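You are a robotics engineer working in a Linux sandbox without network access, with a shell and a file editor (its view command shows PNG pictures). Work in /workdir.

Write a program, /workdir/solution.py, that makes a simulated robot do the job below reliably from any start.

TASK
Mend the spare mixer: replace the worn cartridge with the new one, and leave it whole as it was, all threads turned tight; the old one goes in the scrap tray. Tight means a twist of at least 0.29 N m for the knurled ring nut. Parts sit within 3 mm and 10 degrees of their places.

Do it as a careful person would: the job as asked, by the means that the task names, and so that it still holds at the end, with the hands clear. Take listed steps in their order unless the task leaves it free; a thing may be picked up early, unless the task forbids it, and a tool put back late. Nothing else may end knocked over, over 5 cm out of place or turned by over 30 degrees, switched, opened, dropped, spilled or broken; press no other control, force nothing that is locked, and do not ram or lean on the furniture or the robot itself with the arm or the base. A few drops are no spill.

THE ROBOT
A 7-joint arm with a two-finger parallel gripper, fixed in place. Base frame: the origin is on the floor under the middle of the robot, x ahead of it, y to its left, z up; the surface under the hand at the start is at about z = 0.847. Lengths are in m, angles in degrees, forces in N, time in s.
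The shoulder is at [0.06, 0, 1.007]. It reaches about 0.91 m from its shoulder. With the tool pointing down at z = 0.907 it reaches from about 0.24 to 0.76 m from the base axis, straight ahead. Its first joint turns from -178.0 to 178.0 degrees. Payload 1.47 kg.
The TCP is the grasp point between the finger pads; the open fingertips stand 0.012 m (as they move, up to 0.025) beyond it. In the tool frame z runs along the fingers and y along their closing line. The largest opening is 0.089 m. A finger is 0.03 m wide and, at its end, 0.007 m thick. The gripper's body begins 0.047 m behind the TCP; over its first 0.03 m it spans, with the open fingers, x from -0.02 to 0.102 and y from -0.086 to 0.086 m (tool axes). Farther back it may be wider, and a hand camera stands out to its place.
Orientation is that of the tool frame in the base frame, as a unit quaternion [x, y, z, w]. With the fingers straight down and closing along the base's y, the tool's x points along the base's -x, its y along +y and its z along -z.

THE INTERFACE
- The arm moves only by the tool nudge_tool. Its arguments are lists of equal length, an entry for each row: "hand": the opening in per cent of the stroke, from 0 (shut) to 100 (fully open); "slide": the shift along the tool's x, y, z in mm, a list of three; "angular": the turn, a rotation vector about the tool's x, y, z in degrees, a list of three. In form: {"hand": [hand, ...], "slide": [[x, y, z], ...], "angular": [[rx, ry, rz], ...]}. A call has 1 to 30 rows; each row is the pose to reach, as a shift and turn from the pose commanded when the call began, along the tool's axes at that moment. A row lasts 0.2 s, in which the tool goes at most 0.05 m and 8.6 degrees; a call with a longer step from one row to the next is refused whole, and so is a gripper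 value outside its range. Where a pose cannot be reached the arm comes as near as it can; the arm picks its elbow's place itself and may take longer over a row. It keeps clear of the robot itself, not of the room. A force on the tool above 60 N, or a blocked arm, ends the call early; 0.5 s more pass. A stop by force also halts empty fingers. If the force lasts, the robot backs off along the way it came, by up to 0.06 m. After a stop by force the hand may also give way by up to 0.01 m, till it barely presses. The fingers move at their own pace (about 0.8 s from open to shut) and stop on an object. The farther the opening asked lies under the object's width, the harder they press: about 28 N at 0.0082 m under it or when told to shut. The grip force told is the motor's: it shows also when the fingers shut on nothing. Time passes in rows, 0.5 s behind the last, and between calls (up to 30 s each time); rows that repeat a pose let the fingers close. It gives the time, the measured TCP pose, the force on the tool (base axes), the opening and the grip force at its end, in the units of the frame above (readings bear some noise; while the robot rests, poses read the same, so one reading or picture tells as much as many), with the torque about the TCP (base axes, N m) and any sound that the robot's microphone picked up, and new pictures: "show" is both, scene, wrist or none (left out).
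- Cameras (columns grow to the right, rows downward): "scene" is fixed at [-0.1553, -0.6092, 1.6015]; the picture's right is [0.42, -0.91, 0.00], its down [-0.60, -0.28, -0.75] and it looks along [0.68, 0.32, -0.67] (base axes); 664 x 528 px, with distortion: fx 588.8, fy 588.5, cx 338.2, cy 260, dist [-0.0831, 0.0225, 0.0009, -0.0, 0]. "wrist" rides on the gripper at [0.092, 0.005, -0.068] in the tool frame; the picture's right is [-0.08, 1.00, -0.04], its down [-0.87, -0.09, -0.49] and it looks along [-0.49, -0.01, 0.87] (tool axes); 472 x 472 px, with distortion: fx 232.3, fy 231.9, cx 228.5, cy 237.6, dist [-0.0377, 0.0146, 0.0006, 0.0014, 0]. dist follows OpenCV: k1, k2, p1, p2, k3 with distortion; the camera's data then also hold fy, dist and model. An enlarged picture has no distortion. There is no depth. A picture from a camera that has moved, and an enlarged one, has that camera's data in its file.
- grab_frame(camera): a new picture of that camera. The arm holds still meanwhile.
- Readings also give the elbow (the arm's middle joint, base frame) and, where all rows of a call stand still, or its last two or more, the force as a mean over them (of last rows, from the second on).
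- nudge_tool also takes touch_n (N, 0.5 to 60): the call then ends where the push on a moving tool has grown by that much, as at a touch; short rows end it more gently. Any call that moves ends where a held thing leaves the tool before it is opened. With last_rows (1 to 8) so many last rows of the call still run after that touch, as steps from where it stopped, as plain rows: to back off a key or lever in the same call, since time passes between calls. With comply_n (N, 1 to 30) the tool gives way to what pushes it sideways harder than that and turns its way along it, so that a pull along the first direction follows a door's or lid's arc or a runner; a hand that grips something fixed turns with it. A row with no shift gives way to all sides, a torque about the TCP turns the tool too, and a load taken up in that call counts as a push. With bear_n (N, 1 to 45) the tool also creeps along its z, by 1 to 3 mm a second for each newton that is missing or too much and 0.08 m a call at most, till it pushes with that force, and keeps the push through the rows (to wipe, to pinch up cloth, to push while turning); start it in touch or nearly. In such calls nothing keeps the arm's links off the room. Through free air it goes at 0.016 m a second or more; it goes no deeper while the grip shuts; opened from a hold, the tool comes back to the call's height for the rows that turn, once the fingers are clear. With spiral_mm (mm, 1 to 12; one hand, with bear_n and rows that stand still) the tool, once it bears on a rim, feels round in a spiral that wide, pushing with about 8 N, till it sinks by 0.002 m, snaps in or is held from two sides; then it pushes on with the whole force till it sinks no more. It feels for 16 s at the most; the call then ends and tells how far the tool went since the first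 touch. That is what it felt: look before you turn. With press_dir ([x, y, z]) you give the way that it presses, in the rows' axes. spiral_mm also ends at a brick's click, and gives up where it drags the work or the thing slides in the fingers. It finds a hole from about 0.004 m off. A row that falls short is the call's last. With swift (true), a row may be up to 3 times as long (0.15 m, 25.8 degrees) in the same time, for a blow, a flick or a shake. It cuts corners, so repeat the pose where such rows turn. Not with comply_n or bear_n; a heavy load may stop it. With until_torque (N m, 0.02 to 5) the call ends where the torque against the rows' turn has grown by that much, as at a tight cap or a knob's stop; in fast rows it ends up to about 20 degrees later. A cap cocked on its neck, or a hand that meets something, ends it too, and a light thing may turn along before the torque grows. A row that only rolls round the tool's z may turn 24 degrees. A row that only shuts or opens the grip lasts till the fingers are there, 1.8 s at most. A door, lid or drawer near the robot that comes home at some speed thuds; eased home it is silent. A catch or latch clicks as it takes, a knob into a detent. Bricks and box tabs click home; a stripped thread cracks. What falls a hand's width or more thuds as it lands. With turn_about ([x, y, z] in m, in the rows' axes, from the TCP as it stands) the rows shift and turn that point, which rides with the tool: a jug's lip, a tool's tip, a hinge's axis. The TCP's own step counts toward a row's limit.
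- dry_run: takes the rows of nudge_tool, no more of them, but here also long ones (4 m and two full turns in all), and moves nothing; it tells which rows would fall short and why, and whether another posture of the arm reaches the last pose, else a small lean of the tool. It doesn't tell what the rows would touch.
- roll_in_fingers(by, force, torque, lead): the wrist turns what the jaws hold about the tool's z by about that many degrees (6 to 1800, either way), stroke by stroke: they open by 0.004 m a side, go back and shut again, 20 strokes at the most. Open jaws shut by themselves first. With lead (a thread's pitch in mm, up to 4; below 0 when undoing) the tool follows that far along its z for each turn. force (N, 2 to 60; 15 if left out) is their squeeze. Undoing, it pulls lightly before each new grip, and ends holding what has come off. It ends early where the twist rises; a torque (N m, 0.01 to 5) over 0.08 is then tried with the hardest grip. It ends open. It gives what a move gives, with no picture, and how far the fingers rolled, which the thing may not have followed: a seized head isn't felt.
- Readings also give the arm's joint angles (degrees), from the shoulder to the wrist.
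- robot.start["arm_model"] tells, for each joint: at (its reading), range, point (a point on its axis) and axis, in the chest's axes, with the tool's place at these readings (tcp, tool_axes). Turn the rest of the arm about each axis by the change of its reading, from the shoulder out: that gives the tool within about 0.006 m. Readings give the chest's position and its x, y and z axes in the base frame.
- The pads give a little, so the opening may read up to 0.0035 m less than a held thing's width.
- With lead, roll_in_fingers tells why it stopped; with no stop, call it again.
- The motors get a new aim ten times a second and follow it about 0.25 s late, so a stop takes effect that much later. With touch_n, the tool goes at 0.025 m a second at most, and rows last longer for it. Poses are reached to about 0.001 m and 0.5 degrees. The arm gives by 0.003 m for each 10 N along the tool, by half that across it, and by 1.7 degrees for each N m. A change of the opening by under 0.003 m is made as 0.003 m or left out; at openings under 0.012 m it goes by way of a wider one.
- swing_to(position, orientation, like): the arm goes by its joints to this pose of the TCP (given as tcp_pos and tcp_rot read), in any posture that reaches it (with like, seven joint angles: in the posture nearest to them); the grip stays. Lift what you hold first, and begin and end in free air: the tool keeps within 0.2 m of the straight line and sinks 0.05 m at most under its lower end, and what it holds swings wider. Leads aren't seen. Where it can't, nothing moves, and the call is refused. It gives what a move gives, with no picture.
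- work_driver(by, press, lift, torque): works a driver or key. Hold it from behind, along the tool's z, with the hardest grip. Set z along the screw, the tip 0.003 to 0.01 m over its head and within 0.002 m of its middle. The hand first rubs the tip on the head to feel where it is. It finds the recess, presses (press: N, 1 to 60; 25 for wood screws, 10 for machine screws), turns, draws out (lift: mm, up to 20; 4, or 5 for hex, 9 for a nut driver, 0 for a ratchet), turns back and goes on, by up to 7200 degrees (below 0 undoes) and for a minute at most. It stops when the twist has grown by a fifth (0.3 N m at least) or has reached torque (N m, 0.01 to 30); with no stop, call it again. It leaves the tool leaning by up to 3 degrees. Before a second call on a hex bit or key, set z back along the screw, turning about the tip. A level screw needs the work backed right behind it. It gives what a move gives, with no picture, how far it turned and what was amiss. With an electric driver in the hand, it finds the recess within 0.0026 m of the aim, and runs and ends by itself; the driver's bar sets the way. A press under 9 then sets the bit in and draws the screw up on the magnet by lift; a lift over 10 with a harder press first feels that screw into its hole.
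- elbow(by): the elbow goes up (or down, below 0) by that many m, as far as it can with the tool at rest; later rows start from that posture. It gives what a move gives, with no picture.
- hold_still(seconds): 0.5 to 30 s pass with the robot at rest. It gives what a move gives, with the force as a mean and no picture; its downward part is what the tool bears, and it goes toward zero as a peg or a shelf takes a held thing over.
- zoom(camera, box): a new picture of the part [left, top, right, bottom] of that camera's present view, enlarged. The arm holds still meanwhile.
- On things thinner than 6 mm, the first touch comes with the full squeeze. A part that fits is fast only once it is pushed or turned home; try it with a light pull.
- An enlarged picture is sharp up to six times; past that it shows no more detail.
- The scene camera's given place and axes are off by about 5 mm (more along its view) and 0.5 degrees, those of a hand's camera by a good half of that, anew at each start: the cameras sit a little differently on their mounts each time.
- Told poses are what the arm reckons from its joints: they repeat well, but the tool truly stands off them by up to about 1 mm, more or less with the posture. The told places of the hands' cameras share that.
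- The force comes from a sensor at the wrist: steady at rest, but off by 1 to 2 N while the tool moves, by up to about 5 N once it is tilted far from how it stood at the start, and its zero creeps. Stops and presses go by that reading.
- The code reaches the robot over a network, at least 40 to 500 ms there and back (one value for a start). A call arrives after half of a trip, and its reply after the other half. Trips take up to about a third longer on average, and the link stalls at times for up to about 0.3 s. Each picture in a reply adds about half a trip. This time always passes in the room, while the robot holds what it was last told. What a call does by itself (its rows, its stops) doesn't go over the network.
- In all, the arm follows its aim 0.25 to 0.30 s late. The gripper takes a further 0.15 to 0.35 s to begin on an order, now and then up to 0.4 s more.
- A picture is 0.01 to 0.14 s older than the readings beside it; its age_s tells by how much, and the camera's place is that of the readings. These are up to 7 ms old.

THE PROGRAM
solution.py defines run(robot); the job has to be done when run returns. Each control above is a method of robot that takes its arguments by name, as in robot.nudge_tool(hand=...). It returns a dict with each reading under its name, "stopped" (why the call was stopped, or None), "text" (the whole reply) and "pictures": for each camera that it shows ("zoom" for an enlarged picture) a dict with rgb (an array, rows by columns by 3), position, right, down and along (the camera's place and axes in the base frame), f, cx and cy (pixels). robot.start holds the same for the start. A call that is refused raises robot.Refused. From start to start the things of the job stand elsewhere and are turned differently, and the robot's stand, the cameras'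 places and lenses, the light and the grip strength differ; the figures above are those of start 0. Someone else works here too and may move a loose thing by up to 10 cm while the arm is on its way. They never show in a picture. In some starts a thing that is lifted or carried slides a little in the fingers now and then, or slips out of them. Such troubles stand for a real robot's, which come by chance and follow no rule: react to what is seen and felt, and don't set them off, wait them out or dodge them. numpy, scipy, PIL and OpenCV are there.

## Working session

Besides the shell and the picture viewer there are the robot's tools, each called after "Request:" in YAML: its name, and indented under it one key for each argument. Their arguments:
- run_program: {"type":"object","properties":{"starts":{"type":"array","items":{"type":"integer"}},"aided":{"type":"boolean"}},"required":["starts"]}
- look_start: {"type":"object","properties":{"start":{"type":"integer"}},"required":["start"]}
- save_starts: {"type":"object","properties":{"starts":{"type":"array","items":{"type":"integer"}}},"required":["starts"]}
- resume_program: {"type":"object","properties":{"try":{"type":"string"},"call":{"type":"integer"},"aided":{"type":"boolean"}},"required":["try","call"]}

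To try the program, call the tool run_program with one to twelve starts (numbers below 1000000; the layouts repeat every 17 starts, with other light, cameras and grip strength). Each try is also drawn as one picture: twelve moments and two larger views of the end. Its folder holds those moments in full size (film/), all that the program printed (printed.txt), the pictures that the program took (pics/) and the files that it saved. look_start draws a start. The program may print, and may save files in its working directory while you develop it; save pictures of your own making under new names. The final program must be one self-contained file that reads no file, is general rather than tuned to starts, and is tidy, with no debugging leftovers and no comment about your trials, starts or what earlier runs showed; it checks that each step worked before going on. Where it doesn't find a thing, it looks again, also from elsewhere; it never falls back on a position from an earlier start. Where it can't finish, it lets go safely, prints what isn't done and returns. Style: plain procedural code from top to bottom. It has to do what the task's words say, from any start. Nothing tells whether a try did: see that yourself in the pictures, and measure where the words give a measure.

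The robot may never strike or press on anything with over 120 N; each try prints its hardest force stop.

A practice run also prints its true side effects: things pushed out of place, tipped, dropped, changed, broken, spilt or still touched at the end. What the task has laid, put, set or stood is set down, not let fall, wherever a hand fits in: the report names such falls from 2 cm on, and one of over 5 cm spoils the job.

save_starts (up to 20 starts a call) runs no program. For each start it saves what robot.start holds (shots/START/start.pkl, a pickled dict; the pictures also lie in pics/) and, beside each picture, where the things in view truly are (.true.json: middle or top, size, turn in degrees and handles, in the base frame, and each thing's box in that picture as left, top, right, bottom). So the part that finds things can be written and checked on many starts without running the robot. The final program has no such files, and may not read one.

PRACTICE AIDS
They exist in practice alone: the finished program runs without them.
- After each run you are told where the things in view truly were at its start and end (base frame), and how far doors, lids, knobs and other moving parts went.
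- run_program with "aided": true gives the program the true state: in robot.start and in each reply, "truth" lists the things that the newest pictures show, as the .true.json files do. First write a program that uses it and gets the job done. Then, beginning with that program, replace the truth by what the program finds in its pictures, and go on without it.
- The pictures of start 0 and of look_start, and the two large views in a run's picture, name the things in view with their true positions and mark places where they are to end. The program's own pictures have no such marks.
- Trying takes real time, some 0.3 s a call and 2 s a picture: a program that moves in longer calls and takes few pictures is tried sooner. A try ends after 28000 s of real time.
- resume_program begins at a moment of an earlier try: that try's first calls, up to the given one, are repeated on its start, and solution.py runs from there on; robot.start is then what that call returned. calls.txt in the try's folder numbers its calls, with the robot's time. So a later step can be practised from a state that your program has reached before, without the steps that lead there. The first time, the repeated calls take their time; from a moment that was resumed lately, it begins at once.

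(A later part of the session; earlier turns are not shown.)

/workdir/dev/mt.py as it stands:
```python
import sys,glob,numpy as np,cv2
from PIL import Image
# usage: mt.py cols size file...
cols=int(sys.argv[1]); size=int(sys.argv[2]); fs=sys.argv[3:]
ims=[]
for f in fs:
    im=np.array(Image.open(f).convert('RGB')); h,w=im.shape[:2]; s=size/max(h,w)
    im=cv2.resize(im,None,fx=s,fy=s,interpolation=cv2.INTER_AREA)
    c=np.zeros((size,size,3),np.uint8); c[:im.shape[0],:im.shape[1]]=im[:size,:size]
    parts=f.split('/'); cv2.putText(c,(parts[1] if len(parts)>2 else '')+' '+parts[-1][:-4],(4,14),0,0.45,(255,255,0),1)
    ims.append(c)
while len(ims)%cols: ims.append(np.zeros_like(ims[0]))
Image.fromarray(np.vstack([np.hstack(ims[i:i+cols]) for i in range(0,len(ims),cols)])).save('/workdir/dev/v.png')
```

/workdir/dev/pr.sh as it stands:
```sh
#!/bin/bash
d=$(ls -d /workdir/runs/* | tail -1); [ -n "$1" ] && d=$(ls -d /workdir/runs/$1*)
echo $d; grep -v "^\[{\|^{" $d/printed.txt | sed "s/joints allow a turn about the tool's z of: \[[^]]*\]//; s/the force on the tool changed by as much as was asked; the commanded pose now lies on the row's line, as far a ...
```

View /workdir/dev/v.png

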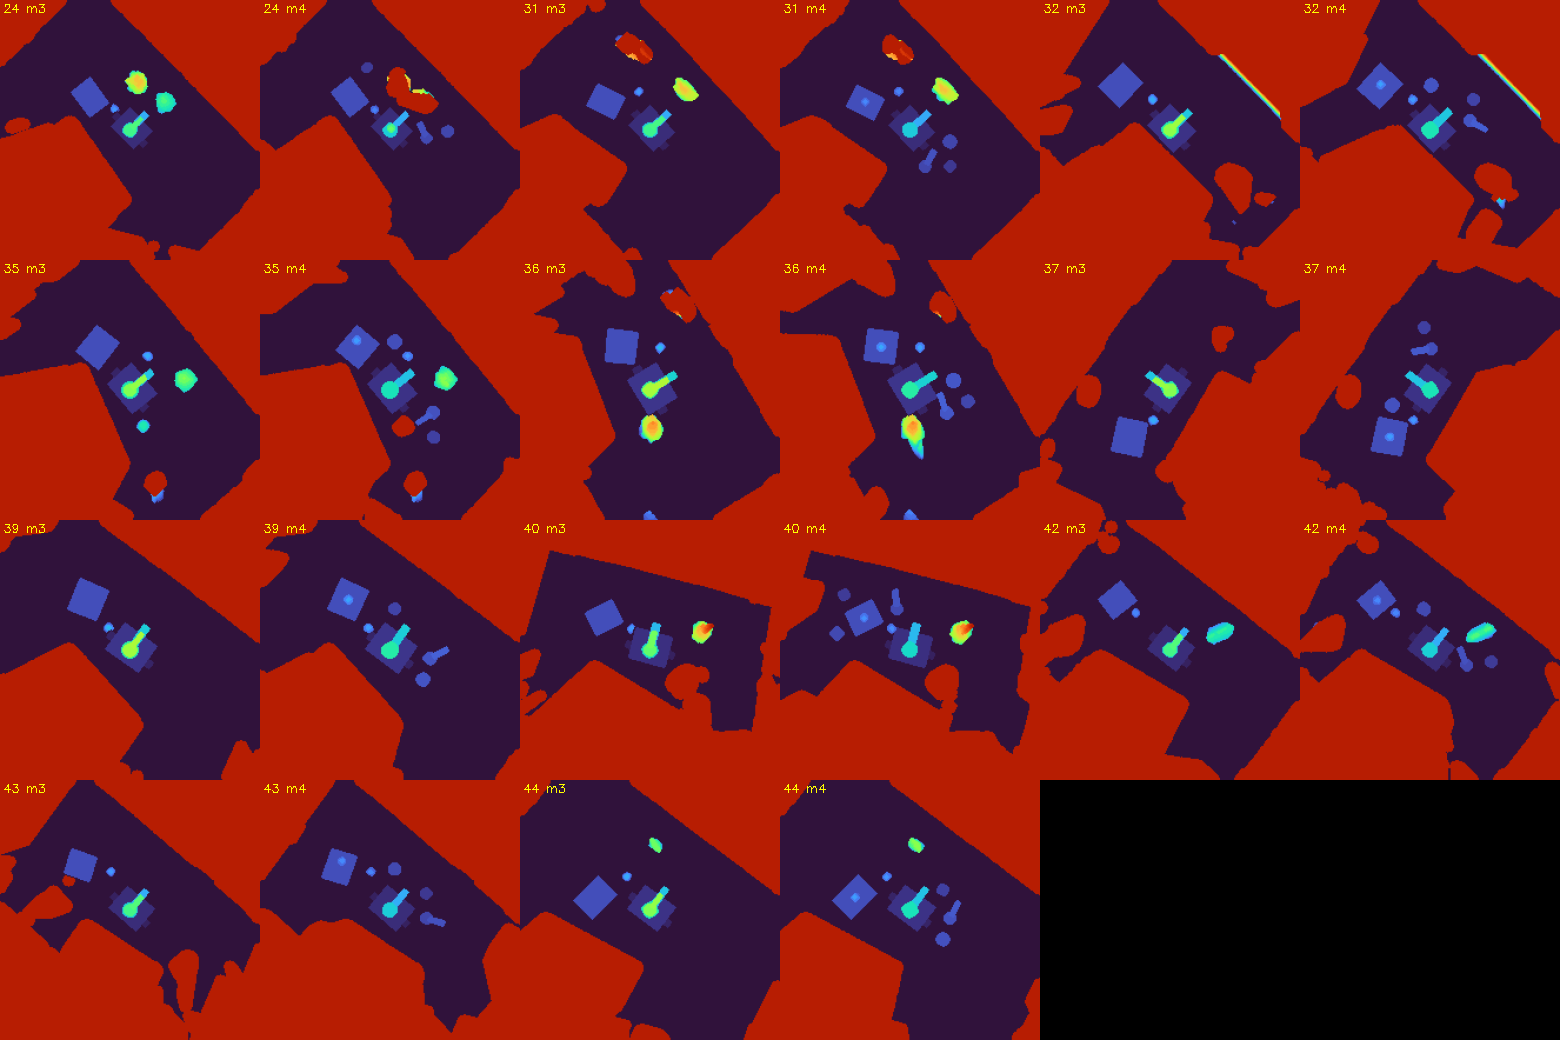

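```bash
cd /workdir; grep -A11 "persist(refit, shroud" runs/013_start42/printed.txt | cut -c1-200; grep -h "inspect(" runs/013_*/printed.txt | grep -v "tilt0.0" | cut -c1-150; grep -h "blocked\|out of reach, " runs/013_*/printed.txt | cut -c1-150 | head; grep -A12 "persist(refit, new" runs/013_start43/printed.txt | cut -c1-150; grep -h -B3 "bear_down" runs/013_start43/printed.txt runs/013_start37/printed.txt | cut -c1-170; cd dev; python mt.py 4 390 $(ls ../runs/013_start32/pics/*wrist.png | sed -n '2,7p') ../runs/013_start32/pics/000_scene.png ../runs/013_start33/pics/000_scene.png $(ls ../runs/013_start33/pics/*wrist.png | sed -n '3,4p') $(ls ../runs/013_start43/pics/*wrist.png | sed -n '4,5p')
```

```text
>persist(refit, shroud)
 inspect(shroud, [0.4225, -0.2641, 0.6773]) = <p[ 422.3 -264.3  665. ] yaw-0.3 tilt0.0 sc0.97> t762 p[ 425.6 -262.3  775.4] w-6 l0 F[ 0.2 -0.7 -0.1] g69.6 
  best_grip(<p[ 422.3 -264.3  665. ] yaw-0.3 tilt0.0 sc0.97>) = ([0.4484, -36.1118, 0.6915, 9.1914, 0.0],0.0457,[0.0, 0.0, 1.0]) t762 p[ 425.6 -262.3  775.4] w-6 l0 F[ 0.2 -0.7 -0.1] g69.6 
Trouble: the part is not between the fingers.
 survey() = None t816 p[ 310.6 -253.  1010.5] w140 l0 F[ 0.3 -0.4  0. ] g61.5 
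 inspect(shroud, [0.4223, -0.2643, 0.6773]) = None t829 p[ 425.4 -263.8  775.1] w-6 l-0 F[ 0.3 -0.5  0. ] g69.6 
Trouble: the shroud is not where it was looked for.
 survey() = None t859 p[ 310.5 -252.7 1009.7] w140 l-0 F[ 0.2 -0.4 -0.2] g69.6 
 likely_places(shroud) = [[0.4373, -0.3485, 0.6646],[0.6073, -0.4585, 0.6646],[0.5123, -0.2385, 0.6646],[0.8223, -0.0785, 0.6646]] t859 p[ 310.5 -252.7 1009.7] w140 l-0 F[ 0.2 -0.4 -0.2] g69.6 
 inspect(shroud, [0.4373, -0.3485, 0.6646]) = <p[ 436.4 -346.9  665. ] yaw-0.2 tilt0.0 sc0.96> t872 p[ 440.  -348.2  774.8] w3 l0 F[ 0.4 -0.3  0. ] g69.6 
  best_grip(<p[ 436.4 -346.9  665. ] yaw-0.2 tilt0.0 sc0.96>) = ([0.5119, -42.6625, 0.6915, 2.4948, 0.0],0.0457,[0.0, 0.0, 1.0]) t872 p[ 440.  -348.2  774.8] w3 l0 F[ 0.4 -0.3  0. ] g69.6 
 grasp(shroud) = True t890 p[ 436.1 -347.6  766.8] w2 l0 F[ 0.4 -0.4 -0.5] g45.9 
 inspect(nut, [0.6536, -0.2148, 0.8424]) = None t704 p[ 656.7 -210.6  946. ] w-5 l-0 F[ 0.6  0.6 -0.7] g70.3 
 inspect(shroud, [0.4223, -0.2643, 0.6773]) = None t829 p[ 425.4 -263.8  775.1] w-6 l-0 F[ 0.3 -0.5  0. ] g69.6 
   ! stopped in row 3: the arm was blocked; the commanded pose is now the measured one t388 p[ 622.6 -394.9  795.9] w-5 l-1 F[  5.   -2.6 -21.1] g15.5
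   ! stopped in row 3: the arm was blocked; the commanded pose is now the measured one t402 p[ 620.8 -394.   797.9] w-5 l-3 F[  4.2  -2.6 -20.4] g15.5
   ! stopped in row 3: the arm was blocked; the commanded pose is now the measured one t416 p[ 619.8 -393.1  799.4] w-5 l-5 F[  6.4  -4.2 -21.1] g15.5
   ! stopped in row 3: the arm was blocked; the commanded pose is now the measured one t497 p[ 623.7 -395.1  797.8] w-4 l-2 F[  4.2  -4.9 -21.2] g15.5
  ! out of reach, approached as far as the arm can: row 8 (row 8: joint 1 at its end (1 is at  t420 p[ 436.9 -515.6  974.3] w-0 l20 F[-0.3  1.2 -0.4] 
  ! out of reach, approached as far as the arm can: row 3 (row 3: joint 1, 7 at its end (1 is  t471 p[ 465.2 -384.3  800.4] w-146 l-0 F[-0.6  0.7 -0.5
  ! out of reach, approached as far as the arm can: row 1 (row 1: joint 1, 7 at its end (1 is  t472 p[ 465.4 -384.   799.6] w-147 l-1 F[-0.6  0.8 -0.3
  ! out of reach, approached as far as the arm can: row 1 (row 1: joint 1, 7 at its end (1 is  t474 p[ 465.4 -382.6  798.1] w-146 l-1 F[-0.5  0.5 -0.5
  ! out of reach, approached as far as the arm can: row 3 (row 3: joint 1, 7 at its end (1 is  t476 p[ 465.8 -380.8  793.7] w-146 l-1 F[-0.1  0.6 -0.5
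   ! out of reach, approached as far as the arm can: row 1 (row 1: joint 1, 7 at its end (1 is  t483 p[ 467.7 -380.9  785.9] w-146 l-1 F[-0.3  0.4  7.
>persist(refit, new cartridge)
 inspect(new cartridge, [0.4779, -0.4207, 0.7246]) = <p[ 478.1 -420.6  697.5] yaw116.2 tilt0.0 sc0.96> t618 p[ 481.3 -428.1  812.6] w-0 l0 F[ 0.  -1.4
  best_grip(<p[ 478.1 -420.6  697.5] yaw116.2 tilt0.0 sc0.96>) = ([0.593, -45.1714, 0.7498, -41.368, 0.0],0.0170,[0.0, 0.0, 1.0]) t618 p[ 481.3 -428.1
 grasp(new cartridge) = True t639 p[ 477.2 -420.2  825. ] w-42 l0 F[ 0.  -0.2  0.2] g17.2 
  weigh_up() = True t643 p[ 640.3 -340.4  865.7] w-50 l0 F[-0.3 -0.7  0.2] g17.2 <p[ -0.3   0.2 -52.9] yaw119.1 tilt0.6 sc0.68>
  ! stopped in row 10: TOUCH t648 p[ 640.7 -339.1  831.2] w-50 l-0 F[ 0.6 -0.4 -3.5] g17.2
  drive(0.8219, 45, [-0.29, -0.7, 0.2]) = True t655 p[ 640.7 -339.6  821.3] w-50 l-0 F[0.5 0.7 5. ] g17.2 
 put_on() = None t658 p[ 640.  -339.5  820.3] w-51 l-1 F[ 0.  -0.1  1.4] g36.8 
   !  t682 p[ 641.6 -340.2  846. ] w-50 l0 F[-14.7   8.   33.3] g0.0
   !  t683 p[ 641.7 -340.1  846. ] w-50 l1 F[-16.9   9.3  37.4] g0.0
   !  t684 p[ 641.9 -340.1  845.9] w-50 l1 F[-19.   10.6  41.3] g0.0
   !  t686 p[ 641.8 -340.1  845.9] w-50 l1 F[-20.   11.8  44.8] g0.0
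   !  t687 p[ 641.9 -340.1  845.9] w-50 l1 F[-21.9  12.9  48.6] g0.0
   !  t684 p[ 641.9 -340.1  845.9] w-50 l1 F[-19.   10.6  41.3] g0.0
   !  t686 p[ 641.8 -340.1  845.9] w-50 l1 F[-20.   11.8  44.8] g0.0
   !  t687 p[ 641.9 -340.1  845.9] w-50 l1 F[-21.9  12.9  48.6] g0.0
  bear_down([-0.31, -0.53, 0.25]) = None t695 p[ 638.5 -338.1  846.1] w-50 l0 F[ 0.5 -0.9  3.3] g0.0 
--
   !  t1031 p[ 642.9 -341.9  825.9] w-50 l0 F[-12.3   6.7  37.5] g23.2
   ! heard: snap t1033 p[ 642.3 -341.7  824.7] w-50 l0 F[-13.9   7.3  39.7] g23.2
   ! stopped in row 3: the held thing left the tool; the commanded pose is now the measured one t1040 p[ 640.6 -339.5  825.2] w-50 l0 F[ 1.  -1.   5.4] g23.6
  bear_down([-0.01, -0.01, 0.1]) = None t1041 p[ 640.6 -339.5  826.4] w-50 l0 F[-0.4  0.1  0.4] g23.6 
--
   !  t1122 p[ 640.3 -338.8  853.8] w-49 l0 F[-16.8   9.9  32.5] g0.0
   !  t1123 p[ 640.3 -338.9  853.7] w-49 l0 F[-18.9  11.   36.4] g0.0
   ! heard: snap t1124 p[ 640.  -338.9  852.6] w-49 l0 F[-20.6  11.7  39.1] g0.0
  bear_down([-0.42, 0.17, -0.34]) = None t1132 p[ 638.6 -338.2  852.9] w-49 l0 F[ 0.9 -1.   3. ] g0.0 
--
   !  t775 p[300.6 622.7 898.2] w-45 l1 F[ -3.6 -21.5  46.3] g0.0
   !  t776 p[300.9 622.4 897.2] w-45 l1 F[ -3.8 -22.   46.5] g0.0
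   !  t778 p[300.8 622.5 896.6] w-45 l1 F[ -4.  -22.8  47.7] g0.0
  bear_down([-0.02, 0.02, -0.14]) = None t787 p[299.5 620.2 891.9] w-45 l-0 F[1.6 0.2 2.9] g0.0 
--
  ! stopped in row 22: TOUCH t1086 p[297.3 622.2 842.4] w90 l0 F[ 0.4 -0.1  1.6] g48.4
 put_on() = None t1088 p[297.3 622.2 842.3] w90 l0 F[0.3 0.  0.8] g68.4 
   ! heard: snap t1120 p[298.5 622.6 867.1] w-45 l0 F[-1.3 -8.2 19.4] g26.0
  bear_down([0.31, -0.24, 0.45]) = None t1126 p[298.  622.1 867.2] w-45 l0 F[1.3 1.5 3. ] g24.9 
--
  drive(0.8768, 12, [0.29, -0.01, -1.51]) = True t1250 p[298.2 622.4 875.1] w-149 l-0 F[-0.2 -0.4 -1.4] g43.1 
 put_on() = None t1251 p[298.3 622.4 875.2] w-149 l-0 F[-0.  -0.4 -0. ] g62.7 
   ! heard: snap t1280 p[297.9 622.6 899.9] w-45 l0 F[ -4.  -14.5  32.2] g0.0
  bear_down([-0.02, -0.04, 0.67]) = None t1288 p[297.4 621.6 899.9] w-45 l0 F[0.8 1.7 3.4] g0.0 
```

View /workdir/dev/v.png

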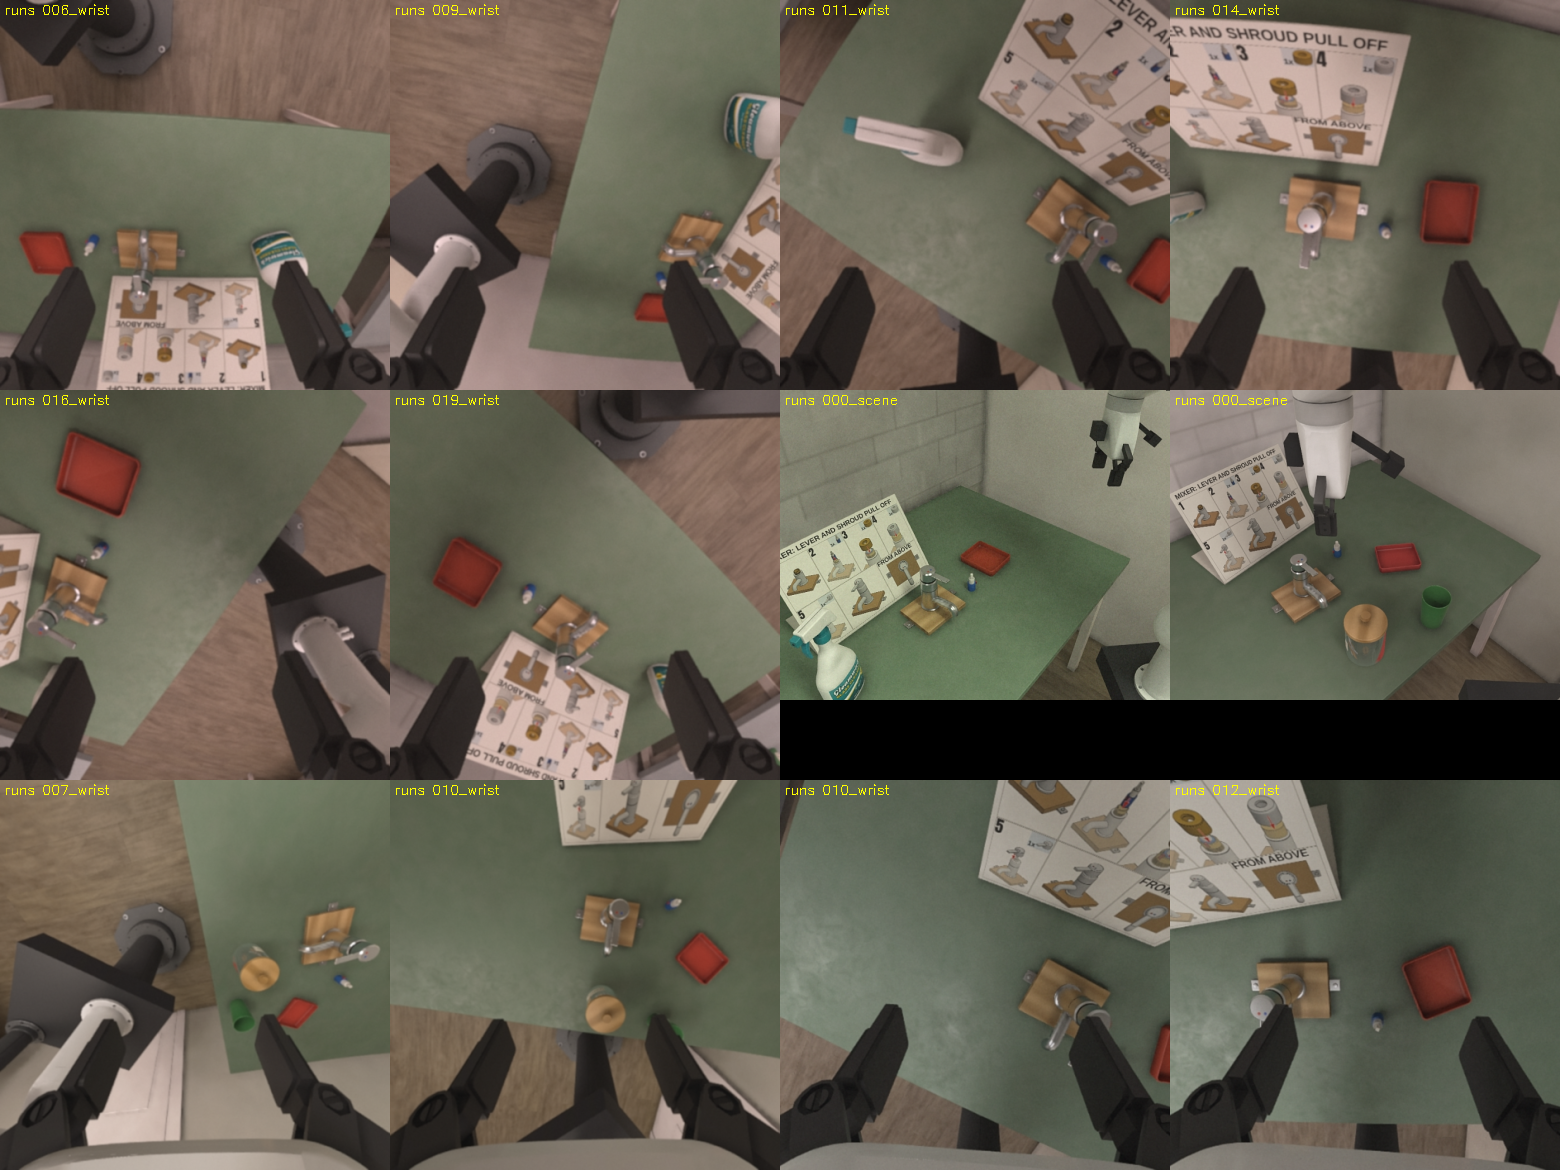

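```bash
cd /workdir; grep -l "joint 1" runs/013_*/printed.txt; awk '$2>355 && $2<392' runs/013_start24/calls.txt | tr '\n' ';' | sed 's/ s nudge_tool//g'; echo; grep -A8 "stem probe" runs/011_start24/printed.txt | grep -v "^\[{" | cut -c1-150 | head -30; grep -n -B3 -A6 "'pulled'" dev/a1.py | head -40
cat > solution.py <<'E'
import numpy as np
from scipy.spatial.transform import Rotation as Ro
np.set_printoptions(precision=1,suppress=True,linewidth=200)
def run(robot):
    def pr(t,r):
        R=Ro.from_quat(r['tcp_rot']).as_matrix()
        print(t,np.array(r['tcp_pos'])*1000,np.degrees(R[:2,2]),np.array(r.get('mean force',r['force'])),np.array(r['moment'])*100,round(r['finger_gap']*1000,1),np.array(r['joint angles']),(r['stopped'] or '')[:50])
    pr('s',robot.start)
    r=robot.nudge_tool(hand=[0]*3,slide=[[0,0,0]]*3,angular=[[0,0,0]]*3); pr('g',r)
    for i in range(22):
        r=robot.nudge_tool(hand=[0]*3,slide=[[0,0,-2.5]]*3,angular=[[0,0,0]]*3); pr(i,r)
    print(' '*3000)
E
```

```text
runs/013_start31/printed.txt
runs/013_start32/printed.txt
208 355.1;209 355.9;210 356.8;211 357.6;212 360.3;213 361.1;214 362.1;215 363.4;216 364.8;217 366.1;218 367.3;219 368.6;220 369.8;221 371.1;222 372.3;223 373.6;224 374.8;225 376.1;226 377.3;227 378.6;228 379.9;229 381.1;230 382.3;231 383.6;232 384.9;233 386.1;234 387.9;235 389.1;236 390.4;237 391.7;
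stem probe t237 p[623.7, -395.4, 804.2] y-45.7 F[0.3, 0.1, 0.5] Mz0.0 gap0.0 g22 stopped in row 7: TOUCH
    ext 0.025
grip       t245 p[623.9, -395.6, 776.8] y-46.2 F[-0.1, -0.3, -0.2] Mz-0.02 gap15.5 g28 
     inhand worn cartridge [-2.4  0.3 24.8] dyaw -89.8 tilt 1
!!         t251 p[618.6, -390.1, 797.8] y-46.2 F[0.2, -0.2, -2.4] Mz-0.01 gap15.5 g28 stops so far: 1 | stopped in row 27: the arm was blocked; the co
pulled     t251 p[618.6, -390.1, 797.8] y-46.2 F[0.2, -0.2, -2.4] Mz-0.01 gap15.5 g28 stops so far: 1 | stopped in row 27: the arm was blocked; the co
     inhand worn cartridge [ 0.5  0.3 26.8] dyaw -87.8 tilt 16
     inhand worn cartridge [ 0.4  0.6 26.6] dyaw -86.9 tilt 23
set        t262 p[475.8, -551.6, 714.7] y-53.1 F[0.4, -0.1, 0.1] Mz0.0 gap15.5 g28 stops so far: 1 | stopped in row 9: TOUCH
149-    go([*xy,zt+0.01],yaw); return zt
150-def pull(d):
151-    n=int(d/0.002)
152:    rows([[0,0,-2*k] for k in range(1,min(n,30)+1)]); log('pulled')
153-def carry_pts(name,drop):
154-    pts=[(0.025*np.cos(a),0.025*np.sin(a),-drop) for a in np.arange(0,6.3,0.5)]
155-    if 'lever' in name: pts+=[(-x,0,-0.01) for x in np.arange(0,0.1,0.01)]
156-    return np.array(pts)
157-def hub(name):
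158-    t=S['T'][name]; c=np.array(t['centre'][:2])
```

Request:
resume_program:
  try: "013_start24"
  call: 216

```text
start 24: the program ran to its end; ended at 397 s after 23 calls; force stops 1, the hardest at 81 N; side effects: none; picture: runs/014_start24/film.png
truly, at the start (base frame, m): new cartridge middle [0.536, -0.459, 0.683], turned -126.0 degrees; chrome shroud middle [0.623, -0.395, 0.746], turned -136.0 degrees; mixer lever middle [0.606, -0.377, 0.777], turned -136.0 degrees; scrap tray top [0.485, -0.565, 0.659], turned 127.0 degrees; deodorant can middle [0.326, -0.454, 0.732], turned 18.0 degrees; bath salt box middle [0.37, -0.274, 0.702], turned -59.0 degrees; scrap tray middle [0.485, -0.565, 0.667], turned 127.0 degrees
truly, at the end (base frame, m):
```

```bash
cd /workdir; dev/pr.sh "" 220
```

```text
/workdir/runs/014_start24
s [ 634.4 -418.2  823.3] [-0.1 -1.7] [ 0.4 -0.2 -0.6] [ 1.  8. -1.] 0.0 [-35.9  60.6   0.5  48.1  -2.   70.4  -4.6] 
g [ 634.4 -418.2  823.4] [-0.1 -1.7] [ 0.3 -0.2 -0.6] [0. 9. 0.] 0.0 [-35.9  60.6   0.5  48.1  -2.   70.4  -4.6] 
0 [ 634.6 -418.2  825.8] [-0.1 -1.7] [ 0.2 -0.2 -0.4] [ 2.  7. -1.] 0.0 [-35.9  60.5   0.5  47.8  -2.   70.7  -4.7] 
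1 [ 634.4 -418.3  828.2] [-0.1 -1.7] [ 0.4 -0.1 -0.4] [ 0.  5. -1.] 0.0 [-35.8  60.4   0.5  47.6  -1.9  71.   -4.7] 
2 [ 634.3 -418.2  831.3] [-0.  -1.8] [ 0.4 -0.1 -0.5] [ 1. 10. -1.] 0.0 [-35.8  60.2   0.5  47.5  -1.9  71.3  -4.7] 
3 [ 634.2 -418.1  833.2] [-0.  -1.8] [ 0.3 -0.3 -0.4] [ 1.  6. -1.] 0.0 [-35.8  60.2   0.5  47.3  -1.9  71.6  -4.7] 
4 [ 634.2 -418.2  836. ] [-0.1 -1.7] [ 0.3  0.  -0.4] [ 0.  4. -1.] 0.0 [-35.8  60.    0.5  47.1  -1.9  71.9  -4.7] 
5 [ 634.2 -418.1  838. ] [-0.1 -1.7] [ 0.4  0.  -0.5] [ 0. 10. -1.] 0.0 [-35.8  59.9   0.5  46.9  -1.9  72.2  -4.7] 
6 [ 634.2 -418.3  840.5] [-0.1 -1.7] [ 0.3 -0.1 -0.5] [-1.  8.  0.] 0.0 [-35.8  59.9   0.5  46.4  -1.9  72.7  -4.7] 
7 [ 634.5 -418.2  842.7] [-0.1 -1.7] [ 0.5 -0.1 -0.6] [ 1. 11. -1.] 0.0 [-35.8  59.9   0.5  46.2  -1.9  73.   -4.7] 
8 [ 634.2 -418.   845.7] [-0.1 -1.7] [ 0.2 -0.  -0.5] [-2.  7. -1.] 0.0 [-35.8  59.7   0.5  46.   -1.9  73.3  -4.7] 
9 [ 634.3 -418.   848. ] [-0.1 -1.7] [ 0.2 -0.  -0.6] [0. 4. 0.] 0.0 [-35.8  59.7   0.5  45.8  -1.9  73.6  -4.7] 
10 [ 634.3 -418.2  851. ] [-0.1 -1.7] [ 0.2 -0.2 -0.3] [ 1.  5. -1.] 0.0 [-35.8  59.5   0.5  45.5  -1.9  74.   -4.8] 
11 [ 634.  -418.1  852.9] [-0.1 -1.7] [ 0.4 -0.4 -0.5] [ 4.  8. -1.] 0.0 [-35.8  59.5   0.5  45.3  -1.9  74.3  -4.8] 
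12 [ 633.9 -417.3  855.5] [-0.1 -1.7] [ 0.4 -0.1 -0.6] [ 4.  8. -1.] 0.0 [-35.8  59.2   0.5  45.3  -1.9  74.5  -4.7] 
13 [ 634.2 -417.3  858.9] [-0.  -1.8] [ 0.3 -0.1 -0.4] [ 2.  8. -1.] 0.0 [-35.8  59.2   0.4  44.8  -1.8  75.   -4.7] 
14 [ 634.1 -417.3  860.7] [-0.1 -1.7] [ 0.3 -0.1 -0.6] [ 2.  6. -1.] 0.0 [-35.7  59.2   0.4  44.5  -1.8  75.3  -4.7] 
15 [ 634.  -417.4  863.8] [-0.1 -1.7] [ 0.1  0.  -0.5] [-2.  2.  0.] 0.0 [-35.7  59.1   0.4  44.2  -1.8  75.8  -4.8] 
16 [ 634.4 -417.4  865.6] [-0.1 -1.7] [ 0.3  0.  -0.6] [-2.  8. -1.] 0.0 [-35.7  59.1   0.4  43.8  -1.8  76.1  -4.8] 
17 [ 634.  -417.4  867.9] [-0.1 -1.7] [ 0.3 -0.1 -0.5] [1. 4. 0.] 0.0 [-35.7  59.1   0.4  43.5  -1.8  76.4  -4.8] 
18 [ 634.1 -417.4  870.4] [-0.1 -1.7] [ 0.4 -0.1 -0.5] [ 1.  8. -1.] 0.0 [-35.7  59.2   0.4  43.   -1.8  76.9  -4.8] 
19 [ 633.9 -417.2  873.6] [-0.1 -1.7] [ 0.1  0.  -0.5] [-2.  3.  0.] 0.0 [-35.7  59.1   0.4  42.6  -1.8  77.3  -4.8] 
20 [ 633.9 -417.3  875.6] [-0.1 -1.7] [ 0.1 -0.  -0.6] [-3.  5.  0.] 0.0 [-35.7  59.1   0.4  42.2  -1.8  77.7  -4.8] 
21 [ 633.8 -417.2  878.6] [-0.  -1.8] [ 0.3 -0.1 -0.5] [-2.  6.  0.] 0.0 [-35.7  59.1   0.4  41.8  -1.8  78.2  -4.8] 
                                                                                                                                                                                                                            
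```

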